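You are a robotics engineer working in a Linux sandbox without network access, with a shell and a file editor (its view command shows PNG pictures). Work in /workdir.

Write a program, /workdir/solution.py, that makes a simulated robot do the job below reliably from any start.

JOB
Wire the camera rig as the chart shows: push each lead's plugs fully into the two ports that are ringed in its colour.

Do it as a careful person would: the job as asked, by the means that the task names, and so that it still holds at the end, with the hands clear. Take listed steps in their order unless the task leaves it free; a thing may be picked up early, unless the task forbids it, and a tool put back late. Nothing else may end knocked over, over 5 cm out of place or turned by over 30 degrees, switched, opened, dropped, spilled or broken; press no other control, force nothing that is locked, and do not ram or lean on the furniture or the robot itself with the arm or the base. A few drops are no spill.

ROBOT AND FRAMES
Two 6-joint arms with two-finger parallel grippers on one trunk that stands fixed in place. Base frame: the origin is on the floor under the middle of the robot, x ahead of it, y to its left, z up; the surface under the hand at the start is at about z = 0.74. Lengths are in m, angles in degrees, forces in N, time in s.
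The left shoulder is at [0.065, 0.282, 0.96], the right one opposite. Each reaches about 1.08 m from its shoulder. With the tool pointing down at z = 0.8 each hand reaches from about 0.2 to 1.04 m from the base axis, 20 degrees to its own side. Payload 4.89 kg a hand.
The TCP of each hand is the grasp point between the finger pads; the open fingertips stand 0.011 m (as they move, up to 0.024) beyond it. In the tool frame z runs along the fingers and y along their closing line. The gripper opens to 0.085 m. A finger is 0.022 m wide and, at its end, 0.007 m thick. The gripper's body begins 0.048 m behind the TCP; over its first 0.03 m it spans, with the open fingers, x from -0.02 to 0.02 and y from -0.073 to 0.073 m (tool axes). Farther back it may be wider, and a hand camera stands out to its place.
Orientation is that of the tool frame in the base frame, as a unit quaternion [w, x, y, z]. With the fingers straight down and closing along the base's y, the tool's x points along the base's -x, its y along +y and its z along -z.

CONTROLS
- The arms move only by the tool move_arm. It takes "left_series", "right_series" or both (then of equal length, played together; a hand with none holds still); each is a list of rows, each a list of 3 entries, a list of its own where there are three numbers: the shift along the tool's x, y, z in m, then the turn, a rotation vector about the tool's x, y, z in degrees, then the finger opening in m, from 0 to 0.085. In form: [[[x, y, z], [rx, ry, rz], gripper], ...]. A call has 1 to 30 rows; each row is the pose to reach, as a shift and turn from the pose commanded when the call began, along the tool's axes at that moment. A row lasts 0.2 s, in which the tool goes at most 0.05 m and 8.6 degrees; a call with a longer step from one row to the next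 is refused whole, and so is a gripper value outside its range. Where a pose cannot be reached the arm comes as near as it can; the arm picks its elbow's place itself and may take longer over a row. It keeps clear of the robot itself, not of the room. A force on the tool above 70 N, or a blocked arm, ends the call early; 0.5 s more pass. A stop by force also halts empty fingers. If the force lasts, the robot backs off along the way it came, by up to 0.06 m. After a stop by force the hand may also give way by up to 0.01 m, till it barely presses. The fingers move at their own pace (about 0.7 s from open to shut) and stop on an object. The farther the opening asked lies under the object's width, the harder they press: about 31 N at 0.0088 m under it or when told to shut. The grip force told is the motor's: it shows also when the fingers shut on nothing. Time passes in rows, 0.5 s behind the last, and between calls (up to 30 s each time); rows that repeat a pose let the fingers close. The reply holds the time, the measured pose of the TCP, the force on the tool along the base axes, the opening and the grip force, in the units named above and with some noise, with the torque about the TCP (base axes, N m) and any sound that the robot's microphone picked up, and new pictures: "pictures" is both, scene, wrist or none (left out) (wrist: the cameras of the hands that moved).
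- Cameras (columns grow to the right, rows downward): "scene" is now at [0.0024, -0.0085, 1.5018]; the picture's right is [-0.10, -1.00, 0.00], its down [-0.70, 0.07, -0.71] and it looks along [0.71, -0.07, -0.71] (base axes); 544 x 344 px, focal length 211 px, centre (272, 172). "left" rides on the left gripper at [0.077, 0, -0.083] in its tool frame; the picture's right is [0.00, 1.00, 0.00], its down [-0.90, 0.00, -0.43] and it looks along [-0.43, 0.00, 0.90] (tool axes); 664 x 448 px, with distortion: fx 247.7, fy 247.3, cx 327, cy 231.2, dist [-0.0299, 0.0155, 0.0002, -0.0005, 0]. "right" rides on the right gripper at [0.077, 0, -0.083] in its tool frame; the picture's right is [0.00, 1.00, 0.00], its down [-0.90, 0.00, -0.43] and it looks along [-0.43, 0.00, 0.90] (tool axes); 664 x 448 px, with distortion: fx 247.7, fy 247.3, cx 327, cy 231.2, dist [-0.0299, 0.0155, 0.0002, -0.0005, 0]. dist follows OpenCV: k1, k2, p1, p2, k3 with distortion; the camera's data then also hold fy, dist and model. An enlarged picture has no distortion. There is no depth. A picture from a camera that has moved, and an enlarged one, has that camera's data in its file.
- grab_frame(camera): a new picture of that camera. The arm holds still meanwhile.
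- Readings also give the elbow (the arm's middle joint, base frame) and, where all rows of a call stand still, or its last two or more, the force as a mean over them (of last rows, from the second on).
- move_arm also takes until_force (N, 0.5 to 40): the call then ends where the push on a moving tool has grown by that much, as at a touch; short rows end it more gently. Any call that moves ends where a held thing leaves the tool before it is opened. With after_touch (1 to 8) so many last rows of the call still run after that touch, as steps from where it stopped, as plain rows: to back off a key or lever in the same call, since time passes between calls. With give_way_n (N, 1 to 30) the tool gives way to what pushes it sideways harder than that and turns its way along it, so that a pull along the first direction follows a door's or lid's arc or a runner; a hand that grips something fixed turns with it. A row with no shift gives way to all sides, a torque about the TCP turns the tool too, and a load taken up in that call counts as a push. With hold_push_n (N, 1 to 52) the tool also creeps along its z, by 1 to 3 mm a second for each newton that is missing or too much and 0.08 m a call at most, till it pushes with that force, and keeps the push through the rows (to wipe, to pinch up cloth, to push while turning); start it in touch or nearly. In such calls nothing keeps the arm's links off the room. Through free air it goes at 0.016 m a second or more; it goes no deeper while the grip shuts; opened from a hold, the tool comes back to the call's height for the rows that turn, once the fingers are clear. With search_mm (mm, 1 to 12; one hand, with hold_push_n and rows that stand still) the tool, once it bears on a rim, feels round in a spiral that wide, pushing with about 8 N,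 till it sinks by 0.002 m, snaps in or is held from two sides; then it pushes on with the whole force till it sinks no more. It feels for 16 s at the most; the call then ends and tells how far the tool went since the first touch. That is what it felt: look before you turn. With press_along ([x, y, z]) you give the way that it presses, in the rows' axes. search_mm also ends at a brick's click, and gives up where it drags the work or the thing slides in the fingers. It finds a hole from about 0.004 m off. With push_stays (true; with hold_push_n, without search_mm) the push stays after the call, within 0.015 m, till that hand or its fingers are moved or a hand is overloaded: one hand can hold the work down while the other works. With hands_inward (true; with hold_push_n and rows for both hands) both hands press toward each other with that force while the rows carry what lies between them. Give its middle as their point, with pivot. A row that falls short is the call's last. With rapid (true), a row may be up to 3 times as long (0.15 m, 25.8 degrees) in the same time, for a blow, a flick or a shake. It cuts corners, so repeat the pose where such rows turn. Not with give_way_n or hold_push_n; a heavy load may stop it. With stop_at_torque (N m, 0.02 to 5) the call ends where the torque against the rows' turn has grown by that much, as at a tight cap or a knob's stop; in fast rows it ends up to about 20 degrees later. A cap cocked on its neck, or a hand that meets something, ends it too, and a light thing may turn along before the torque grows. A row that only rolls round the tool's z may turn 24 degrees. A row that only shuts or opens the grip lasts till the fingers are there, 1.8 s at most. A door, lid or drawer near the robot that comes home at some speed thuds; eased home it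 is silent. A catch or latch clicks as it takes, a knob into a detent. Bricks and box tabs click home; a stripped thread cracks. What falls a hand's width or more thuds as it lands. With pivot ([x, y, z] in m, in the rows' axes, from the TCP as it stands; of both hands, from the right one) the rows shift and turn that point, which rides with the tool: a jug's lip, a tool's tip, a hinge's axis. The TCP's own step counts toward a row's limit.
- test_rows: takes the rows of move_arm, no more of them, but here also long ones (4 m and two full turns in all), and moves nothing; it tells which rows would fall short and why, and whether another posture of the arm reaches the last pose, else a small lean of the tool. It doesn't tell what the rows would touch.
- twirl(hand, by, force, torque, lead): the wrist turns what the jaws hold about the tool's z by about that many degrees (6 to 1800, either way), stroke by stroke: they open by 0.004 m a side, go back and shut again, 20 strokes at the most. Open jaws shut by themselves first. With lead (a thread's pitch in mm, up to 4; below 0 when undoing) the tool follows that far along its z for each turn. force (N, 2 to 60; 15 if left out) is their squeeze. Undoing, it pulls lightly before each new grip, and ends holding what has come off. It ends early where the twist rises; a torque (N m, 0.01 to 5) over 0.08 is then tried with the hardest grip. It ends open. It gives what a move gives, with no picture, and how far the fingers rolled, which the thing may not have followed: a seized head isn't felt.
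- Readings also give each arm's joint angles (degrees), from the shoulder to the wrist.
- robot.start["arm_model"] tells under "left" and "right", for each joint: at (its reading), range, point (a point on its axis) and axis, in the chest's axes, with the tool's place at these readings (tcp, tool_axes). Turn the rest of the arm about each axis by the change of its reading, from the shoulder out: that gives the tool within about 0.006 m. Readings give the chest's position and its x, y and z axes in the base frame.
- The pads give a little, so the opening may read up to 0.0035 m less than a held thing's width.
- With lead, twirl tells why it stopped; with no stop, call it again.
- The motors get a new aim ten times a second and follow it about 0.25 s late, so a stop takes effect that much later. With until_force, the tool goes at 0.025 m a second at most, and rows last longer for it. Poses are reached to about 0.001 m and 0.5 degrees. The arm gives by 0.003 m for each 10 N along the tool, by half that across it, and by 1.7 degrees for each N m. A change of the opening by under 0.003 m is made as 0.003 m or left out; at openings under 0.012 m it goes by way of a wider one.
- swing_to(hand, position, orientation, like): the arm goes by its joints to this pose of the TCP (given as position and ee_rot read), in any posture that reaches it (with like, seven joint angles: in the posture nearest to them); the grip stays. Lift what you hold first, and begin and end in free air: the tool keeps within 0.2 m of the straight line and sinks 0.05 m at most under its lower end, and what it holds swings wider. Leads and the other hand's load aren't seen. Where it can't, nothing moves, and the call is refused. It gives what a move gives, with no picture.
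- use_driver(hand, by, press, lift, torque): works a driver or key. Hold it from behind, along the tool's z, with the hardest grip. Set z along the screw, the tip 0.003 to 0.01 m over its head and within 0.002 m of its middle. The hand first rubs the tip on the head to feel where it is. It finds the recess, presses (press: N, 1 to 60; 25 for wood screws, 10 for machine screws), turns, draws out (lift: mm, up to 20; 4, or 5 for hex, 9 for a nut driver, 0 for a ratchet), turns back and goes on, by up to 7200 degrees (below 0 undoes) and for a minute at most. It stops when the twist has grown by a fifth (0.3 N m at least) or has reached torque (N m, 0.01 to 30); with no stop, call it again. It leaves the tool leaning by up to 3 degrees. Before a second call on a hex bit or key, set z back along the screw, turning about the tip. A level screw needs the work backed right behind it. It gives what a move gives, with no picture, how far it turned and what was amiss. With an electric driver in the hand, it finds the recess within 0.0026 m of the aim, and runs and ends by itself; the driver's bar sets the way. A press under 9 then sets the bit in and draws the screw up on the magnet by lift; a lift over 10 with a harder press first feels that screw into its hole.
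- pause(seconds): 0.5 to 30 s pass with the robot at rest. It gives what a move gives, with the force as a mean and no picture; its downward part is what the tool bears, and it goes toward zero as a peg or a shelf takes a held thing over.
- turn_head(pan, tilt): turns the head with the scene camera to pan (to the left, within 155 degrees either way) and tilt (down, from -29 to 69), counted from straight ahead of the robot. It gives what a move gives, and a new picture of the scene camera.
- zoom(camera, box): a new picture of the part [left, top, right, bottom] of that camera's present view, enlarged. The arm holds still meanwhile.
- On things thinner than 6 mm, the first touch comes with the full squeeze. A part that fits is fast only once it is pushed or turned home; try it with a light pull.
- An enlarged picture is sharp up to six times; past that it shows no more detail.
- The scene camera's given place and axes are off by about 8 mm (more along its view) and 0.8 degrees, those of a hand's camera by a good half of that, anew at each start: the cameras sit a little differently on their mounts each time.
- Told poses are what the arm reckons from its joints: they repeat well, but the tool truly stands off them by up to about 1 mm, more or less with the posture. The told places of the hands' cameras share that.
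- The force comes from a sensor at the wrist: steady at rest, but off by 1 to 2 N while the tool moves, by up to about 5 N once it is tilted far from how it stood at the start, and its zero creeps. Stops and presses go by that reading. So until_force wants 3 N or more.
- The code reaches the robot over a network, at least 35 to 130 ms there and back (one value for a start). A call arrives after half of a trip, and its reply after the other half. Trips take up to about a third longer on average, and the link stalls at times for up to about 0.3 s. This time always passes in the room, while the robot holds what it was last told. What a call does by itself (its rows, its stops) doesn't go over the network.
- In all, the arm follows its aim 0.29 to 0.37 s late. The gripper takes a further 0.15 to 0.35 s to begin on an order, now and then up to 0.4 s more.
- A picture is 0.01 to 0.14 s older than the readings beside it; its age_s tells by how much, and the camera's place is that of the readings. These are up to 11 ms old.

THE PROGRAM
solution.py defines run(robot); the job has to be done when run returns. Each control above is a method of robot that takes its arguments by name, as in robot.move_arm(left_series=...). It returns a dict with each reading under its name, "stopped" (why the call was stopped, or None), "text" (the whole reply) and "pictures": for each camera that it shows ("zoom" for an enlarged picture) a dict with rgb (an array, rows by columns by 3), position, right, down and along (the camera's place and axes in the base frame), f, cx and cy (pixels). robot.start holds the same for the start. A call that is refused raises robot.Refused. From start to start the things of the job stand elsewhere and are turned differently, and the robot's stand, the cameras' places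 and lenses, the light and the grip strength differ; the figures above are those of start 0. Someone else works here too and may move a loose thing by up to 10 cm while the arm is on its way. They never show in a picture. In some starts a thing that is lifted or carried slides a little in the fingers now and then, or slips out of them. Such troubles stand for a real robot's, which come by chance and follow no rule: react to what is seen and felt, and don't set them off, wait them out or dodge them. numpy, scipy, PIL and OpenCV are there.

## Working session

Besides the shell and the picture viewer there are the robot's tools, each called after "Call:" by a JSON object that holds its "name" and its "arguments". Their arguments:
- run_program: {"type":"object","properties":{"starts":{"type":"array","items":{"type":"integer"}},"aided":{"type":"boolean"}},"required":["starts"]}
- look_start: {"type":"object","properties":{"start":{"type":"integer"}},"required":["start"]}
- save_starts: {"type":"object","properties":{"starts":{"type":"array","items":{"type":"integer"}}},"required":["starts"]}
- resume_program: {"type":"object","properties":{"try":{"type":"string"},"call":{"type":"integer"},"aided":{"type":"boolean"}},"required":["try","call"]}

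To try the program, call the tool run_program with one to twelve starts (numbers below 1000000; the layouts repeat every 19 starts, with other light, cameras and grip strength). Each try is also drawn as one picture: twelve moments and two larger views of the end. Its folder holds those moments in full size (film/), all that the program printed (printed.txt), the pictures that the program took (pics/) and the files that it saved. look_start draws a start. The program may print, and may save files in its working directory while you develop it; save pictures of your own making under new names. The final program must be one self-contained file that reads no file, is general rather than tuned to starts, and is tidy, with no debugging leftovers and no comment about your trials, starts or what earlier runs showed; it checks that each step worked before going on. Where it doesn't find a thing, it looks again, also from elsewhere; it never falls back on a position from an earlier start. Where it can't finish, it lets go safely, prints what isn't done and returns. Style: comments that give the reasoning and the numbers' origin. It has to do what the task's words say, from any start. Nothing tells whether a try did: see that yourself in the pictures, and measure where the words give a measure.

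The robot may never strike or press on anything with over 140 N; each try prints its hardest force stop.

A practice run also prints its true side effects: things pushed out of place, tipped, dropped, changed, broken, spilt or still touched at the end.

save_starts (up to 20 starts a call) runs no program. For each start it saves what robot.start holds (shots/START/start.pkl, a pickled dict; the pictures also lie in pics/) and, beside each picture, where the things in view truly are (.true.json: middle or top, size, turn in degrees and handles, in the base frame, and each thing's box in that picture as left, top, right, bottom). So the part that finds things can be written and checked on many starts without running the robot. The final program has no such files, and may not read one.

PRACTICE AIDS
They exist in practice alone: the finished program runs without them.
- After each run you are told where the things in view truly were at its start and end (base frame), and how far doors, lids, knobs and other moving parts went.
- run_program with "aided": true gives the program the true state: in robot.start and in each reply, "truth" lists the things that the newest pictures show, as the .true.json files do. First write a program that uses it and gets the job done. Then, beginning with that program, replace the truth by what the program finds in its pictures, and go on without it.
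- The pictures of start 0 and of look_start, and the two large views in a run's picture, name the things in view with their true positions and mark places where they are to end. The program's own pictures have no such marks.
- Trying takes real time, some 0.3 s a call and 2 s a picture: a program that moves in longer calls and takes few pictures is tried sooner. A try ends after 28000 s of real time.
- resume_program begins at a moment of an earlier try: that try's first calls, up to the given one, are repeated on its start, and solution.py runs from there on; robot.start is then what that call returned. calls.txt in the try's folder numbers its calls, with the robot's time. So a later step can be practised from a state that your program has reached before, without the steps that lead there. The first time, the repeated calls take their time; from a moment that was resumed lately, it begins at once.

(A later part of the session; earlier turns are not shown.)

Call:
{"name": "run_program", "arguments": {"starts": [19,22,24,28,30,37,0,2,5,6]}}

```text
start 19: the program ran to its end; ended at 608 s after 411 calls; force stops 0; side effects: none; picture: runs/021_start19/film.png
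truly, at the start (base frame, m): blue lead middle [0.781, 0.366, 0.746]; blue plug middle [0.665, 0.392, 0.75], turned -93.0 degrees; blue plug middle [0.663, 0.352, 0.75], turned -93.0 degrees; yellow lead middle [0.777, 0.284, 0.746]; yellow plug middle [0.658, 0.311, 0.75], turned -93.0 degrees; yellow plug middle [0.656, 0.271, 0.75], turned -93.0 degrees; purple lead middle [0.772, 0.202, 0.746]; purple plug middle [0.656, 0.229, 0.75], turned -93.0 degrees; purple plug middle [0.654, 0.189, 0.75], turned -93.0 degrees; red lead middle [0.755, -0.292, 0.746]; red plug middle [0.637, -0.277, 0.75], turned -88.0 degrees; red plug middle [0.639, -0.317, 0.75], turned -88.0 degrees; orange lead middle [0.759, -0.374, 0.746]; orange plug middle [0.638, -0.359, 0.75], turned -88.0 degrees; orange plug middle [0.64, -0.399, 0.75], turned -88.0 degrees; green lead middle [0.762, -0.456, 0.746]
truly, at the end (base frame, m): blue lead middle [0.819, 0.067, 0.85]; blue plug middle [0.754, 0.069, 0.795], turned 87.0 degrees; blue plug middle [0.869, 0.092, 0.807], turned -91.0 degrees; yellow lead middle [0.812, 0.051, 0.84]; yellow plug middle [0.752, -0.019, 0.792], turned -160.0 degrees; yellow plug middle [0.868, 0.048, 0.804], turned -91.0 degrees; purple lead middle [0.829, 0.004, 0.847]; purple plug middle [0.75, -0.106, 0.794], turned -164.0 degrees; purple plug middle [0.866, -0.011, 0.812], turned -89.0 degrees; red lead middle [0.85, -0.164, 0.822]; red plug middle [0.865, -0.076, 0.8], turned -91.0 degrees; red plug middle [0.75, -0.151, 0.794], turned -37.0 degrees; orange lead middle [0.814, -0.158, 0.838]; orange plug middle [0.863, -0.135, 0.804], turned -92.0 degrees; orange plug middle [0.751, -0.063, 0.792], turned -9.0 degrees; green lead middle [0.82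, -0.095, 0.814]
ALL HOME

start 22: the program ran to its end; ended at 1188 s after 870 calls; force stops 0; side effects: none; picture: runs/021_start22/film.png
truly, at the start (base frame, m): blue lead middle [0.808, 0.427, 0.746]; blue plug middle [0.691, 0.449, 0.75], turned -91.0 degrees; blue plug middle [0.691, 0.409, 0.75], turned -91.0 degrees; yellow lead middle [0.807, 0.345, 0.746]; yellow plug middle [0.688, 0.367, 0.75], turned -91.0 degrees; yellow plug middle [0.687, 0.327, 0.75], turned -91.0 degrees; purple lead middle [0.806, 0.263, 0.746]; purple plug middle [0.689, 0.285, 0.75], turned -91.0 degrees; purple plug middle [0.688, 0.245, 0.75], turned -91.0 degrees; red lead middle [0.802, -0.252, 0.746]; red plug middle [0.686, -0.224, 0.75], turned -94.0 degrees; red plug middle [0.684, -0.264, 0.75], turned -94.0 degrees; orange lead middle [0.797, -0.333, 0.746]; orange plug middle [0.679, -0.306, 0.75], turned -94.0 degrees; orange plug middle [0.676, -0.346, 0.75], turned -94.0 degrees; green lead middle [0.791, -0.416, 0.746]
truly, at the end (base frame, m): blue lead middle [0.812, 0.08, 0.857]; blue plug middle [0.868, 0.138, 0.807], turned -88.0 degrees; blue plug middle [0.755, 0.112, 0.795], turned 91.0 degrees; yellow lead middle [0.803, 0.091, 0.839]; yellow plug middle [0.755, 0.023, 0.792], turned -167.0 degrees; yellow plug middle [0.868, 0.094, 0.804], turned -88.0 degrees; purple lead middle [0.829, 0.053, 0.84]; purple plug middle [0.756, -0.064, 0.794], turned -146.0 degrees; purple plug middle [0.869, 0.034, 0.812], turned -86.0 degrees; red lead middle [0.97, -0.031, 0.846]; red plug middle [0.877, -0.004, 0.797], turned -18.0 degrees; red plug middle [0.862, -0.027, 0.802], turned 1.0 degrees; orange lead middle [0.816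, -0.111, 0.814]; orange plug middle [0.87, -0.09, 0.804], turned -91.0 degrees; orange plug middle [0.755, -0.021, 0.792], turned -16.0 degrees; green lead middle [0.826, -0.05, 0.813]
port
the device's red plug: the plug slipped from the fingers
the device's red plug: the plug lies where the hand cannot take it
the device's red plug: the plug lies where the hand cannot take it
the device's red plug: the plug lies where the hand cannot take it
the device's red plug: the plug lies where the hand cannot take it
the device's red plug: the plug lies where the hand cannot take it
the device's red plug: the plug lies where the hand cannot take it
the device's red plug: the plug lies where the hand cannot take it
the device's red plug: the plug lies where the hand cannot take it
the device's red plug: the plug lies where the hand cannot take it
the device's red plug: the plug lies where the hand cannot take it
the device's red plug: the plug lies where the hand cannot take it
the device's red plug: the plug lies where the hand cannot take it
the device's red plug: the plug lies where the hand cannot take it
the hub's blue plug: the plug does not lie as it was seen
the hub's blue plug: the plug slipped from the fingers
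the hub's blue plug: the fingers shut to 20 mm, which is not the plug's size
the hub's blue plug: the fingers shut to 20 mm, which is not the plug's size
the hub's red plug: the plug lies where the hand cannot take it
the hub's red plug: the plug lies where the hand cannot take it
the hub's red plug: the plug lies where the hand cannot take it
the hub's red plug: the plug lies where the hand cannot take it
the device's red plug: the plug lies where the hand cannot take it
the device's red plug: the plug lies where the hand cannot take it
the device's red plug: the plug lies where the hand cannot take it
the hub's blue plug: the plug slipped from the fingers
the hub's red plug: the plug lies where the hand cannot take it
the hub's red plug: the plug lies where the hand cannot take it
the hub's red plug: the plug lies where the hand cannot take it
the device's red plug: the plug lies where the hand cannot take it
the device's red plug: the plug lies where the hand cannot take it
the hub's red plug: the plug lies where the hand cannot take it
the hub's red plug: the plug lies where the hand cannot take it
the device's red plug: the plug lies where the hand cannot take it
the device's red plug: the plug lies where the hand cannot take it
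the hub's red plug: the plug lies where the hand cannot take it
the hub's red plug: the plug lies where the hand cannot take it
["the hub's red plug is not home", "the device's red plug is not home"]

start 24: the program ran to its end; ended at 950 s after 693 calls; force stops 0; side effects: none; picture: runs/021_start24/film.png
truly, at the start (base frame, m): blue lead middle [0.759, 0.472, 0.746]; blue plug middle [0.64, 0.483, 0.75], turned -86.0 degrees; blue plug middle [0.643, 0.443, 0.75], turned -86.0 degrees; yellow lead middle [0.765, 0.39, 0.746]; yellow plug middle [0.644, 0.401, 0.75], turned -86.0 degrees; yellow plug middle [0.647, 0.361, 0.75], turned -86.0 degrees; purple lead middle [0.771, 0.309, 0.746]; purple plug middle [0.653, 0.319, 0.75], turned -86.0 degrees; purple plug middle [0.656, 0.279, 0.75], turned -86.0 degrees; red lead middle [0.782, -0.194, 0.746]; red plug middle [0.665, -0.17, 0.75], turned -92.0 degrees; red plug middle [0.663, -0.21, 0.75], turned -92.0 degrees; orange lead middle [0.778, -0.276, 0.746]; orange plug middle [0.659, -0.252, 0.75], turned -92.0 degrees; orange plug middle [0.658, -0.292, 0.75], turned -92.0 degrees; green lead middle [0.775, -0.358, 0.746]
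truly, at the end (base frame, m): blue lead middle [0.758, 0.219, 0.897]; blue plug middle [0.703, 0.165, 0.795], turned -91.0 degrees; blue plug middle [0.816, 0.191, 0.807], turned -89.0 degrees; yellow lead middle [0.75, 0.12, 0.9]; yellow plug middle [0.703, 0.077, 0.792], turned -161.0 degrees; yellow plug middle [0.817, 0.147, 0.804], turned -89.0 degrees; purple lead middle [0.742, 0.089, 0.876]; purple plug middle [0.702, -0.01, 0.795], turned -161.0 degrees; purple plug middle [0.817, 0.087, 0.812], turned -87.0 degrees; red lead middle [0.81, -0.067, 0.844]; red plug middle [0.817, 0.023, 0.8], turned -91.0 degrees; red plug middle [0.703, -0.055, 0.794], turned -52.0 degrees; orange lead middle [0.736, -0.042, 0.857]; orange plug middle [0.817, -0.037, 0.805], turned -94.0 degrees; orange plug middle [0.703, 0.033, 0.792], turned -25.0 degrees; green lead middle [0.784, 0.008, 0.826]
the device's green plug: the plug slipped from the fingers
the device's green plug: as the plug is held, the hand cannot bring it to the port
the device's green plug: the plug and its ring could not be made out
the hub's green plug: the plug slipped from the fingers
the hub's green plug: the fingers met something over the plug
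the hub's green plug: the plug slipped from the fingers
the hub's red plug: the plug and its ring could not be made out
ALL HOME

start 28: the program ran to its end; ended at 932 s after 691 calls; force stops 0; side effects: none; picture: runs/021_start28/film.png
truly, at the start (base frame, m): blue lead middle [0.812, 0.432, 0.746]; blue plug middle [0.694, 0.446, 0.75], turned -87.0 degrees; blue plug middle [0.696, 0.406, 0.75], turned -87.0 degrees; yellow lead middle [0.817, 0.351, 0.746]; yellow plug middle [0.696, 0.364, 0.75], turned -87.0 degrees; yellow plug middle [0.698, 0.324, 0.75], turned -87.0 degrees; purple lead middle [0.821, 0.269, 0.746]; purple plug middle [0.702, 0.282, 0.75], turned -87.0 degrees; purple plug middle [0.705, 0.242, 0.75], turned -87.0 degrees; red lead middle [0.812, -0.257, 0.746]; red plug middle [0.694, -0.236, 0.75], turned -90.0 degrees; red plug middle [0.694, -0.276, 0.75], turned -91.0 degrees; orange lead middle [0.811, -0.339, 0.746]; orange plug middle [0.692, -0.318, 0.75], turned -90.0 degrees; orange plug middle [0.691, -0.358, 0.75], turned -91.0 degrees; green lead middle [0.81, -0.421, 0.746]
truly, at the end (base frame, m): blue lead middle [0.867, 0.143, 0.816]; blue plug middle [0.791, 0.11, 0.795], turned 87.0 degrees; blue plug middle [0.906, 0.132, 0.807], turned -90.0 degrees; yellow lead middle [0.869, 0.106, 0.825]; yellow plug middle [0.788, 0.023, 0.792], turned -168.0 degrees; yellow plug middle [0.905, 0.088, 0.804], turned -90.0 degrees; purple lead middle [0.86, 0.021, 0.827]; purple plug middle [0.785, -0.065, 0.794], turned -132.0 degrees; purple plug middle [0.903, 0.028, 0.812], turned -134.0 degrees; red lead middle [0.884, -0.124, 0.822]; red plug middle [0.9, -0.036, 0.8], turned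 -91.0 degrees; red plug middle [0.783, -0.109, 0.794], turned -33.0 degrees; orange lead middle [0.85, -0.12, 0.837]; orange plug middle [0.898, -0.096, 0.804], turned -90.0 degrees; orange plug middle [0.787, -0.022, 0.792], turned -30.0 degrees; green lead middle [0.855, -0.053, 0.809]
the device's purple plug: the plug slipped from the fingers
the device's purple plug: the plug lies where the hand cannot take it
the device's purple plug: the plug lies where the hand cannot take it
the device's purple plug: the plug lies where the hand cannot take it
the device's purple plug: the plug lies where the hand cannot take it
the device's purple plug: the plug lies where the hand cannot take it
the device's purple plug: the plug lies where the hand cannot take it
the device's purple plug: the plug lies where the hand cannot take it
the device's purple plug: the plug lies where the hand cannot take it
the device's purple plug: the plug lies where the hand cannot take it
the device's purple plug: the plug lies where the hand cannot take it
the device's purple plug: the plug lies where the hand cannot take it
the device's purple plug: the plug lies where the hand cannot take it
the device's purple plug: the plug lies where the hand cannot take it
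the device's purple plug: the plug lies where the hand cannot take it
the hub's blue plug: the plug slipped from the fingers
the hub's yellow plug: the plug slipped from the fingers
the hub's yellow plug: the plug slipped from the fingers
ALL HOME

start 30: the program ran to its end; ended at 826 s after 595 calls; force stops 0; side effects: none; picture: runs/021_start30/film.png
truly, at the start (base frame, m): blue lead middle [0.749, 0.365, 0.746]; blue plug middle [0.632, 0.383, 0.75], turned -89.0 degrees; blue plug middle [0.632, 0.343, 0.75], turned -89.0 degrees; yellow lead middle [0.751, 0.284, 0.746]; yellow plug middle [0.631, 0.301, 0.75], turned -89.0 degrees; yellow plug middle [0.632, 0.261, 0.75], turned -89.0 degrees; purple lead middle [0.753, 0.202, 0.746]; purple plug middle [0.635, 0.219, 0.75], turned -89.0 degrees; purple plug middle [0.636, 0.179, 0.75], turned -89.0 degrees; red lead middle [0.778, -0.299, 0.746]; red plug middle [0.66, -0.28, 0.75], turned -90.0 degrees; red plug middle [0.661, -0.32, 0.75], turned -90.0 degrees; orange lead middle [0.778, -0.381, 0.746]; orange plug middle [0.658, -0.362, 0.75], turned -90.0 degrees; orange plug middle [0.659, -0.402, 0.75], turned -90.0 degrees; green lead middle [0.778, -0.464, 0.746]
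truly, at the end (base frame, m): blue lead middle [0.775, 0.116, 0.836]; blue plug middle [0.681, 0.052, 0.794], turned -85.0 degrees; blue plug middle [0.789, 0.089, 0.807], turned -84.0 degrees; yellow lead middle [0.773, 0.047, 0.835]; yellow plug middle [0.69, -0.036, 0.792], turned -134.0 degrees; yellow plug middle [0.796, 0.046, 0.804], turned 157.0 degrees; purple lead middle [0.758, 0.004, 0.842]; purple plug middle [0.7, -0.123, 0.794], turned -97.0 degrees; purple plug middle [0.802, -0.013, 0.812], turned -91.0 degrees; red lead middle [0.808, -0.164, 0.856]; red plug middle [0.809, -0.077, 0.8], turned -85.0 degrees; red plug middle [0.705, -0.167, 0.794], turned -22.0 degrees; orange lead middle [0.763, -0.163, 0.811]; orange plug middle [0.816, -0.136, 0.804], turned -84.0 degrees; orange plug middle [0.695, -0.079, 0.792], turned -18.0 degrees; green lead middle [0.768, -0.1, 0.809]
the device's yellow plug: the plug slipped from the fingers at the port
the hub's blue plug: the plug slipped from the fingers
the hub's blue plug: the fingers shut to 19 mm, which is not the plug's size
the hub's blue plug: the fingers shut to 19 mm, which is not the plug's size
the hub's blue plug: the fingers shut to 19 mm, which is not the plug's size
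the hub's yellow plug: the fingers shut to 10 mm, which is not the plug's size
ALL HOME

start 37: the program ran to its end; ended at 1301 s after 931 calls; force stops 0; side effects: none; picture: runs/021_start37/film.png
truly, at the start (base frame, m): blue lead middle [0.827, 0.458, 0.746]; blue plug middle [0.71, 0.477, 0.75], turned -90.0 degrees; blue plug middle [0.71, 0.437, 0.75], turned -90.0 degrees; yellow lead middle [0.828, 0.376, 0.746]; yellow plug middle [0.708, 0.395, 0.75], turned -90.0 degrees; yellow plug middle [0.708, 0.355, 0.75], turned -90.0 degrees; purple lead middle [0.829, 0.294, 0.746]; purple plug middle [0.711, 0.313, 0.75], turned -90.0 degrees; purple plug middle [0.711, 0.273, 0.75], turned -90.0 degrees; red lead middle [0.811, -0.185, 0.746]; red plug middle [0.693, -0.168, 0.75], turned -89.0 degrees; red plug middle [0.694, -0.208, 0.75], turned -89.0 degrees; orange lead middle [0.813, -0.267, 0.746]; orange plug middle [0.693, -0.25, 0.75], turned -89.0 degrees; orange plug middle [0.694, -0.29, 0.75], turned -89.0 degrees; green lead middle [0.815, -0.349, 0.746]
truly, at the end (base frame, m): blue lead middle [0.816, 0.134, 0.824]; blue plug middle [0.766, -0.002, 0.799], turned 144.0 degrees; blue plug middle [0.889, 0.197, 0.807], turned -87.0 degrees; yellow lead middle [0.864, 0.17, 0.834]; yellow plug middle [0.891, 0.154, 0.804], turned -75.0 degrees; yellow plug middle [0.928, 0.207, 0.762], turned 106.0 degrees; purple lead middle [0.854, 0.112, 0.842]; purple plug middle [0.783, -0.007, 0.794], turned -162.0 degrees; purple plug middle [0.893, 0.094, 0.812], turned -85.0 degrees; red lead middle [0.866, -0.032, 0.827]; red plug middle [0.895, 0.03, 0.8], turned -90.0 degrees; red plug middle [0.784, -0.051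, 0.794], turned -96.0 degrees; orange lead middle [0.864, -0.038, 0.816]; orange plug middle [0.781, 0.036, 0.792], turned -29.0 degrees; green lead middle [0.849, -0.004, 0.832]; green plug middle [0.778, 0.124, 0.795], turned -87.0 degrees
the device's yellow plug: the plug slipped from the fingers at the port
the device's orange plug: the plug slipped from the fingers
the device's green plug: the plug slipped from the fingers at the port
the hub's green plug: the plug lies where the hand cannot take it
the hub's green plug: the plug lies where the hand cannot take it
the hub's green plug: the plug lies where the hand cannot take it
the hub's green plug: the plug lies where the hand cannot take it
the hub's yellow plug: the plug lies where the hand cannot take it
the hub's yellow plug: the hand has no clear way
the hub's yellow plug: the plug does not lie as it was seen
the hub's yellow plug: the plug does not lie as it was seen
the hub's blue plug: the plug lies where the hand cannot take it
the hub's blue plug: the plug lies where the hand cannot take it
the hub's blue plug: the hand has no clear way
the hub's yellow plug: the hand has no clear way
the hub's yellow plug: the hand has no clear way
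the hub's yellow plug: the hand has no clear way
the hub's blue plug: the hand has no clear way
the hub's blue plug: the hand has no clear way
the hub's yellow plug: the hand has no clear way
the hub's yellow plug: the hand has no clear way
the hub's blue plug: the hand has no clear way
the hub's blue plug: the plug lies where the hand cannot take it
CRASH

start 0: the program ran to its end; ended at 1082 s after 759 calls; force stops 0; side effects: none; picture: runs/021_start0/film.png
truly, at the start (base frame, m): blue lead middle [0.781, 0.366, 0.746]; blue plug middle [0.665, 0.392, 0.75], turned -93.0 degrees; blue plug middle [0.663, 0.352, 0.75], turned -93.0 degrees; yellow lead middle [0.777, 0.284, 0.746]; yellow plug middle [0.658, 0.311, 0.75], turned -93.0 degrees; yellow plug middle [0.656, 0.271, 0.75], turned -93.0 degrees; purple lead middle [0.772, 0.202, 0.746]; purple plug middle [0.656, 0.229, 0.75], turned -93.0 degrees; purple plug middle [0.654, 0.189, 0.75], turned -93.0 degrees; red lead middle [0.755, -0.292, 0.746]; red plug middle [0.637, -0.277, 0.75], turned -88.0 degrees; red plug middle [0.639, -0.317, 0.75], turned -88.0 degrees; orange lead middle [0.759, -0.374, 0.746]; orange plug middle [0.638, -0.359, 0.75], turned -88.0 degrees; orange plug middle [0.64, -0.399, 0.75], turned -88.0 degrees; green lead middle [0.762, -0.456, 0.746]
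truly, at the end (base frame, m): blue lead middle [0.919, 0.131, 0.827]; blue plug middle [0.868, 0.092, 0.807], turned 88.0 degrees; blue plug middle [0.907, 0.064, 0.76], turned -107.0 degrees; yellow lead middle [0.851, 0.051, 0.83]; yellow plug middle [0.752, -0.019, 0.792], turned -159.0 degrees; yellow plug middle [0.868, 0.049, 0.804], turned -91.0 degrees; purple lead middle [0.83, 0.008, 0.835]; purple plug middle [0.751, -0.106, 0.794], turned -158.0 degrees; purple plug middle [0.867, -0.011, 0.812], turned -91.0 degrees; red lead middle [0.844, -0.158, 0.867]; red plug middle [0.865, -0.076, 0.8], turned -60.0 degrees; red plug middle [0.749, -0.151, 0.794], turned -10.0 degrees; orange lead middle [0.809, -0.155, 0.812]; orange plug middle [0.863, -0.136, 0.804], turned -91.0 degrees; orange plug middle [0.751, -0.063, 0.792], turned -30.0 degrees; green lead middle [0.82, -0.093, 0.812]
the device's blue plug: the plug slipped from the fingers at the port
the device's red plug: the plug slipped from the fingers
the device's green plug: the plug slipped from the fingers
the hub's green plug: the fingers met something over the plug
the hub's green plug: the plug slipped from the fingers
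the hub's blue plug: the plug does not lie as it was seen
the hub's blue plug: the hand has no clear way
the hub's blue plug: the hand has no clear way
the hub's blue plug: the hand has no clear way
the hub's blue plug: the plug does not lie as it was seen
the hub's blue plug: the hand has no clear way
the hub's blue plug: the hand has no clear way
the hub's blue plug: the hand has no clear way
the hub's blue plug: the hand has no clear way
the hub's blue plug: the hand has no clear way
the hub's blue plug: the hand has no clear way
["the hub's blue plug is not home"]

start 2: the program ran to its end; ended at 688 s after 512 calls; force stops 0; side effects: none; picture: runs/021_start2/film.png
truly, at the start (base frame, m): blue lead middle [0.81, 0.463, 0.746]; blue plug middle [0.692, 0.475, 0.75], turned -86.0 degrees; blue plug middle [0.694, 0.435, 0.75], turned -86.0 degrees; yellow lead middle [0.816, 0.381, 0.746]; yellow plug middle [0.695, 0.393, 0.75], turned -86.0 degrees; yellow plug middle [0.698, 0.353, 0.75], turned -86.0 degrees; purple lead middle [0.822, 0.3, 0.746]; purple plug middle [0.703, 0.311, 0.75], turned -86.0 degrees; purple plug middle [0.706, 0.271, 0.75], turned -86.0 degrees; red lead middle [0.823, -0.2, 0.746]; red plug middle [0.705, -0.18, 0.75], turned -90.0 degrees; red plug middle [0.705, -0.22, 0.75], turned -90.0 degrees; orange lead middle [0.823, -0.282, 0.746]; orange plug middle [0.703, -0.262, 0.75], turned -90.0 degrees; orange plug middle [0.703, -0.302, 0.75], turned -90.0 degrees; green lead middle [0.822, -0.364, 0.746]
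truly, at the end (base frame, m): blue lead middle [0.82, 0.179, 0.857]; blue plug middle [0.747, 0.156, 0.795], turned 89.0 degrees; blue plug middle [0.861, 0.179, 0.807], turned -91.0 degrees; yellow lead middle [0.797, 0.145, 0.851]; yellow plug middle [0.744, 0.069, 0.792], turned -153.0 degrees; yellow plug middle [0.86, 0.135, 0.804], turned -88.0 degrees; purple lead middle [0.817, 0.096, 0.849]; purple plug middle [0.742, -0.019, 0.794], turned -135.0 degrees; purple plug middle [0.858, 0.075, 0.812], turned -102.0 degrees; red lead middle [0.843, -0.075, 0.854]; red plug middle [0.857, 0.011, 0.8], turned -91.0 degrees; red plug middle [0.741, -0.063, 0.794], turned -18.0 degrees; orange lead middle [0.802, -0.068, 0.813]; orange plug middle [0.855, -0.049, 0.804], turned -95.0 degrees; orange plug middle [0.743, 0.024, 0.792], turned -31.0 degrees; green lead middle [0.818, -0.002, 0.823]
the device's purple plug: the plug slipped from the fingers
the device's orange plug: the plug slipped from the fingers
the hub's green plug: the plug slipped from the fingers
the hub's green plug: the plug slipped from the fingers
the hub's purple plug: the plug slipped from the fingers
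the hub's purple plug: the plug does not lie as it was seen
the hub's purple plug: the plug does not lie as it was seen
ALL HOME

start 5: the program ran to its end; ended at 756 s after 556 calls; force stops 0; side effects: none; picture: runs/021_start5/film.png
truly, at the start (base frame, m): blue lead middle [0.759, 0.471, 0.746]; blue plug middle [0.64, 0.483, 0.75], turned -86.0 degrees; blue plug middle [0.643, 0.443, 0.75], turned -86.0 degrees; yellow lead middle [0.765, 0.39, 0.746]; yellow plug middle [0.644, 0.401, 0.75], turned -86.0 degrees; yellow plug middle [0.647, 0.361, 0.75], turned -86.0 degrees; purple lead middle [0.772, 0.308, 0.746]; purple plug middle [0.653, 0.319, 0.75], turned -86.0 degrees; purple plug middle [0.656, 0.279, 0.75], turned -86.0 degrees; red lead middle [0.782, -0.194, 0.746]; red plug middle [0.665, -0.17, 0.75], turned -92.0 degrees; red plug middle [0.663, -0.21, 0.75], turned -92.0 degrees; orange lead middle [0.778, -0.276, 0.746]; orange plug middle [0.659, -0.252, 0.75], turned -92.0 degrees; orange plug middle [0.658, -0.292, 0.75], turned -92.0 degrees; green lead middle [0.775, -0.359, 0.746]
truly, at the end (base frame, m): blue lead middle [0.776, 0.23, 0.862]; blue plug middle [0.703, 0.165, 0.795], turned -89.0 degrees; blue plug middle [0.817, 0.191, 0.807], turned -89.0 degrees; yellow lead middle [0.746, 0.137, 0.891]; yellow plug middle [0.703, 0.077, 0.792], turned -156.0 degrees; yellow plug middle [0.817, 0.147, 0.804], turned -86.0 degrees; purple lead middle [0.746, 0.092, 0.87]; purple plug middle [0.703, -0.011, 0.794], turned -161.0 degrees; purple plug middle [0.817, 0.087, 0.812], turned -87.0 degrees; red lead middle [0.806, -0.064, 0.851]; red plug middle [0.817, 0.023, 0.8], turned -90.0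 degrees; red plug middle [0.703, -0.055, 0.794], turned -25.0 degrees; orange lead middle [0.749, -0.034, 0.847]; orange plug middle [0.817, -0.037, 0.804], turned -91.0 degrees; orange plug middle [0.703, 0.033, 0.792], turned -23.0 degrees; green lead middle [0.749, 0.015, 0.879]
the device's green plug: the plug slipped from the fingers
the device's green plug: the plug slipped from the fingers
the hub's orange plug: the plug slipped from the fingers at the port
ALL HOME

start 6: the program ran to its end; ended at 585 s after 442 calls; force stops 0; side effects: none; picture: runs/021_start6/film.png
truly, at the start (base frame, m): blue lead middle [0.677, 0.501, 0.746]; blue plug middle [0.56, 0.523, 0.75], turned -91.0 degrees; blue plug middle [0.559, 0.483, 0.75], turned -91.0 degrees; yellow lead middle [0.676, 0.42, 0.746]; yellow plug middle [0.556, 0.441, 0.75], turned -91.0 degrees; yellow plug middle [0.556, 0.401, 0.75], turned -91.0 degrees; purple lead middle [0.675, 0.338, 0.746]; purple plug middle [0.558, 0.359, 0.75], turned -91.0 degrees; purple plug middle [0.557, 0.319, 0.75], turned -91.0 degrees; red lead middle [0.652, -0.145, 0.746]; red plug middle [0.534, -0.124, 0.75], turned -91.0 degrees; red plug middle [0.534, -0.164, 0.75], turned -91.0 degrees; orange lead middle [0.651, -0.227, 0.746]; orange plug middle [0.531, -0.206, 0.75], turned -91.0 degrees; orange plug middle [0.53, -0.246, 0.75], turned -91.0 degrees; green lead middle [0.649, -0.31, 0.746]
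truly, at the end (base frame, m): blue lead middle [0.657, 0.26, 0.899]; blue plug middle [0.6, 0.21, 0.795], turned -91.0 degrees; blue plug middle [0.714, 0.235, 0.807], turned -90.0 degrees; yellow lead middle [0.649, 0.141, 0.899]; yellow plug middle [0.599, 0.122, 0.792], turned -162.0 degrees; yellow plug middle [0.713, 0.191, 0.804], turned -89.0 degrees; purple lead middle [0.65, 0.101, 0.903]; purple plug middle [0.597, 0.035, 0.794], turned -160.0 degrees; purple plug middle [0.713, 0.131, 0.812], turned -91.0 degrees; red lead middle [0.7, -0.019, 0.854]; red plug middle [0.712, 0.067, 0.8], turned -89.0 degrees; red plug middle [0.597, -0.01, 0.794], turned -20.0 degrees; orange lead middle [0.643, 0.009, 0.843]; orange plug middle [0.711, 0.007, 0.804], turned -90.0 degrees; orange plug middle [0.598, 0.078, 0.792], turned -33.0 degrees; green lead middle [0.668, 0.05, 0.811]
the hub's orange plug: the plug slipped from the fingers
ALL HOME
```

```bash
cd /workdir && ls && ls src dev runs | head -100 && wc -l src/*.py && cat build.py
```

```text
build.py
dev
pics
runs
shots
solution.py
src
start0
dev:
base.py
c2.pkl
cal0.pkl
col.py
col2.py
col3.py
col4.py
col5.py
dim.py
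drops.py
e1.py
e2.py
e3.py
e4.py
e5.py
ed.py
hooks.py
lag.py
m1.png
m1.py
m2.png
m2.py
m3.py
m4.py
mont.py
obs.pkl
off.py
offs.py
rigm.py
sum.py
t1.py
t10.py
t2.py
t3.py
t4.py
t5.py
t6.py
t7.py
t8.py
t9.py
t_vis.py
wall.py

runs:
002_start1
003_start0
004_start0
005_start0
006_start0
007_start0
008_start0
009_start0
010_start0
011_start0
011_start11
011_start2
011_start5
012_start1
012_start2
012_start3
012_start4
012_start6
012_start7
012_start8
012_start9
013_start1
013_start10
013_start12
013_start13
013_start14
013_start15
013_start16
013_start17
013_start18
013_start4
013_start7
013_start8
014_start19
014_start22
014_start24
014_start25
014_start27
014_start28
014_start30
014_start37
019_start1003
019_start1018
019_start1021
019_start1026
019_start1028
019_start1035
019_start1039
019_start1048
019_start1061
019_start1077
019_start25
019_start27
020_start1018
021_start0
  155 src/a_head.py
  550 src/b_vision.py
  289 src/c_motion.py
  525 src/d_job.py
  152 src/e_run.py
 1671 total
"""python3 build.py final | python3 build.py dev/main.py [run call]"""
import sys,glob,pickle,zlib,base64,re
src=''.join(open(f).read() for f in sorted(glob.glob('/workdir/src/[a-e]_*.py')))
if sys.argv[1]=='final':
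    src=''.join(l for l in src.splitlines(True) if not l.rstrip().endswith('#DEV'))
else:
    src+='\n'+open('/workdir/dev/hooks.py').read()
    if len(sys.argv)>2:
        d=pickle.load(open('/workdir/runs/%s/replies.pkl'%sys.argv[2],'rb')); n=int(sys.argv[3])
        reading=[r for name,kw,r in d['replies'][:n-d.get('base',0)] if 'left_position' in r][-1]
        sys.path.insert(0,'/workdir/dev'); import off
        gains={c:off.colour_gains(off.pic('/workdir/runs/%s/pics/000_%s'%(sys.argv[2],c))) for c in('left','right')}
        src+='BLOB=%r\n'%base64.b64encode(zlib.compress(pickle.dumps(dict(start=d['start'],state=d['states'][n],reading=reading,call=n,gains=gains))))
    src+=open(sys.argv[1]).read()
open('/workdir/solution.py','w').write(src); compile(src,'solution.py','exec')
```

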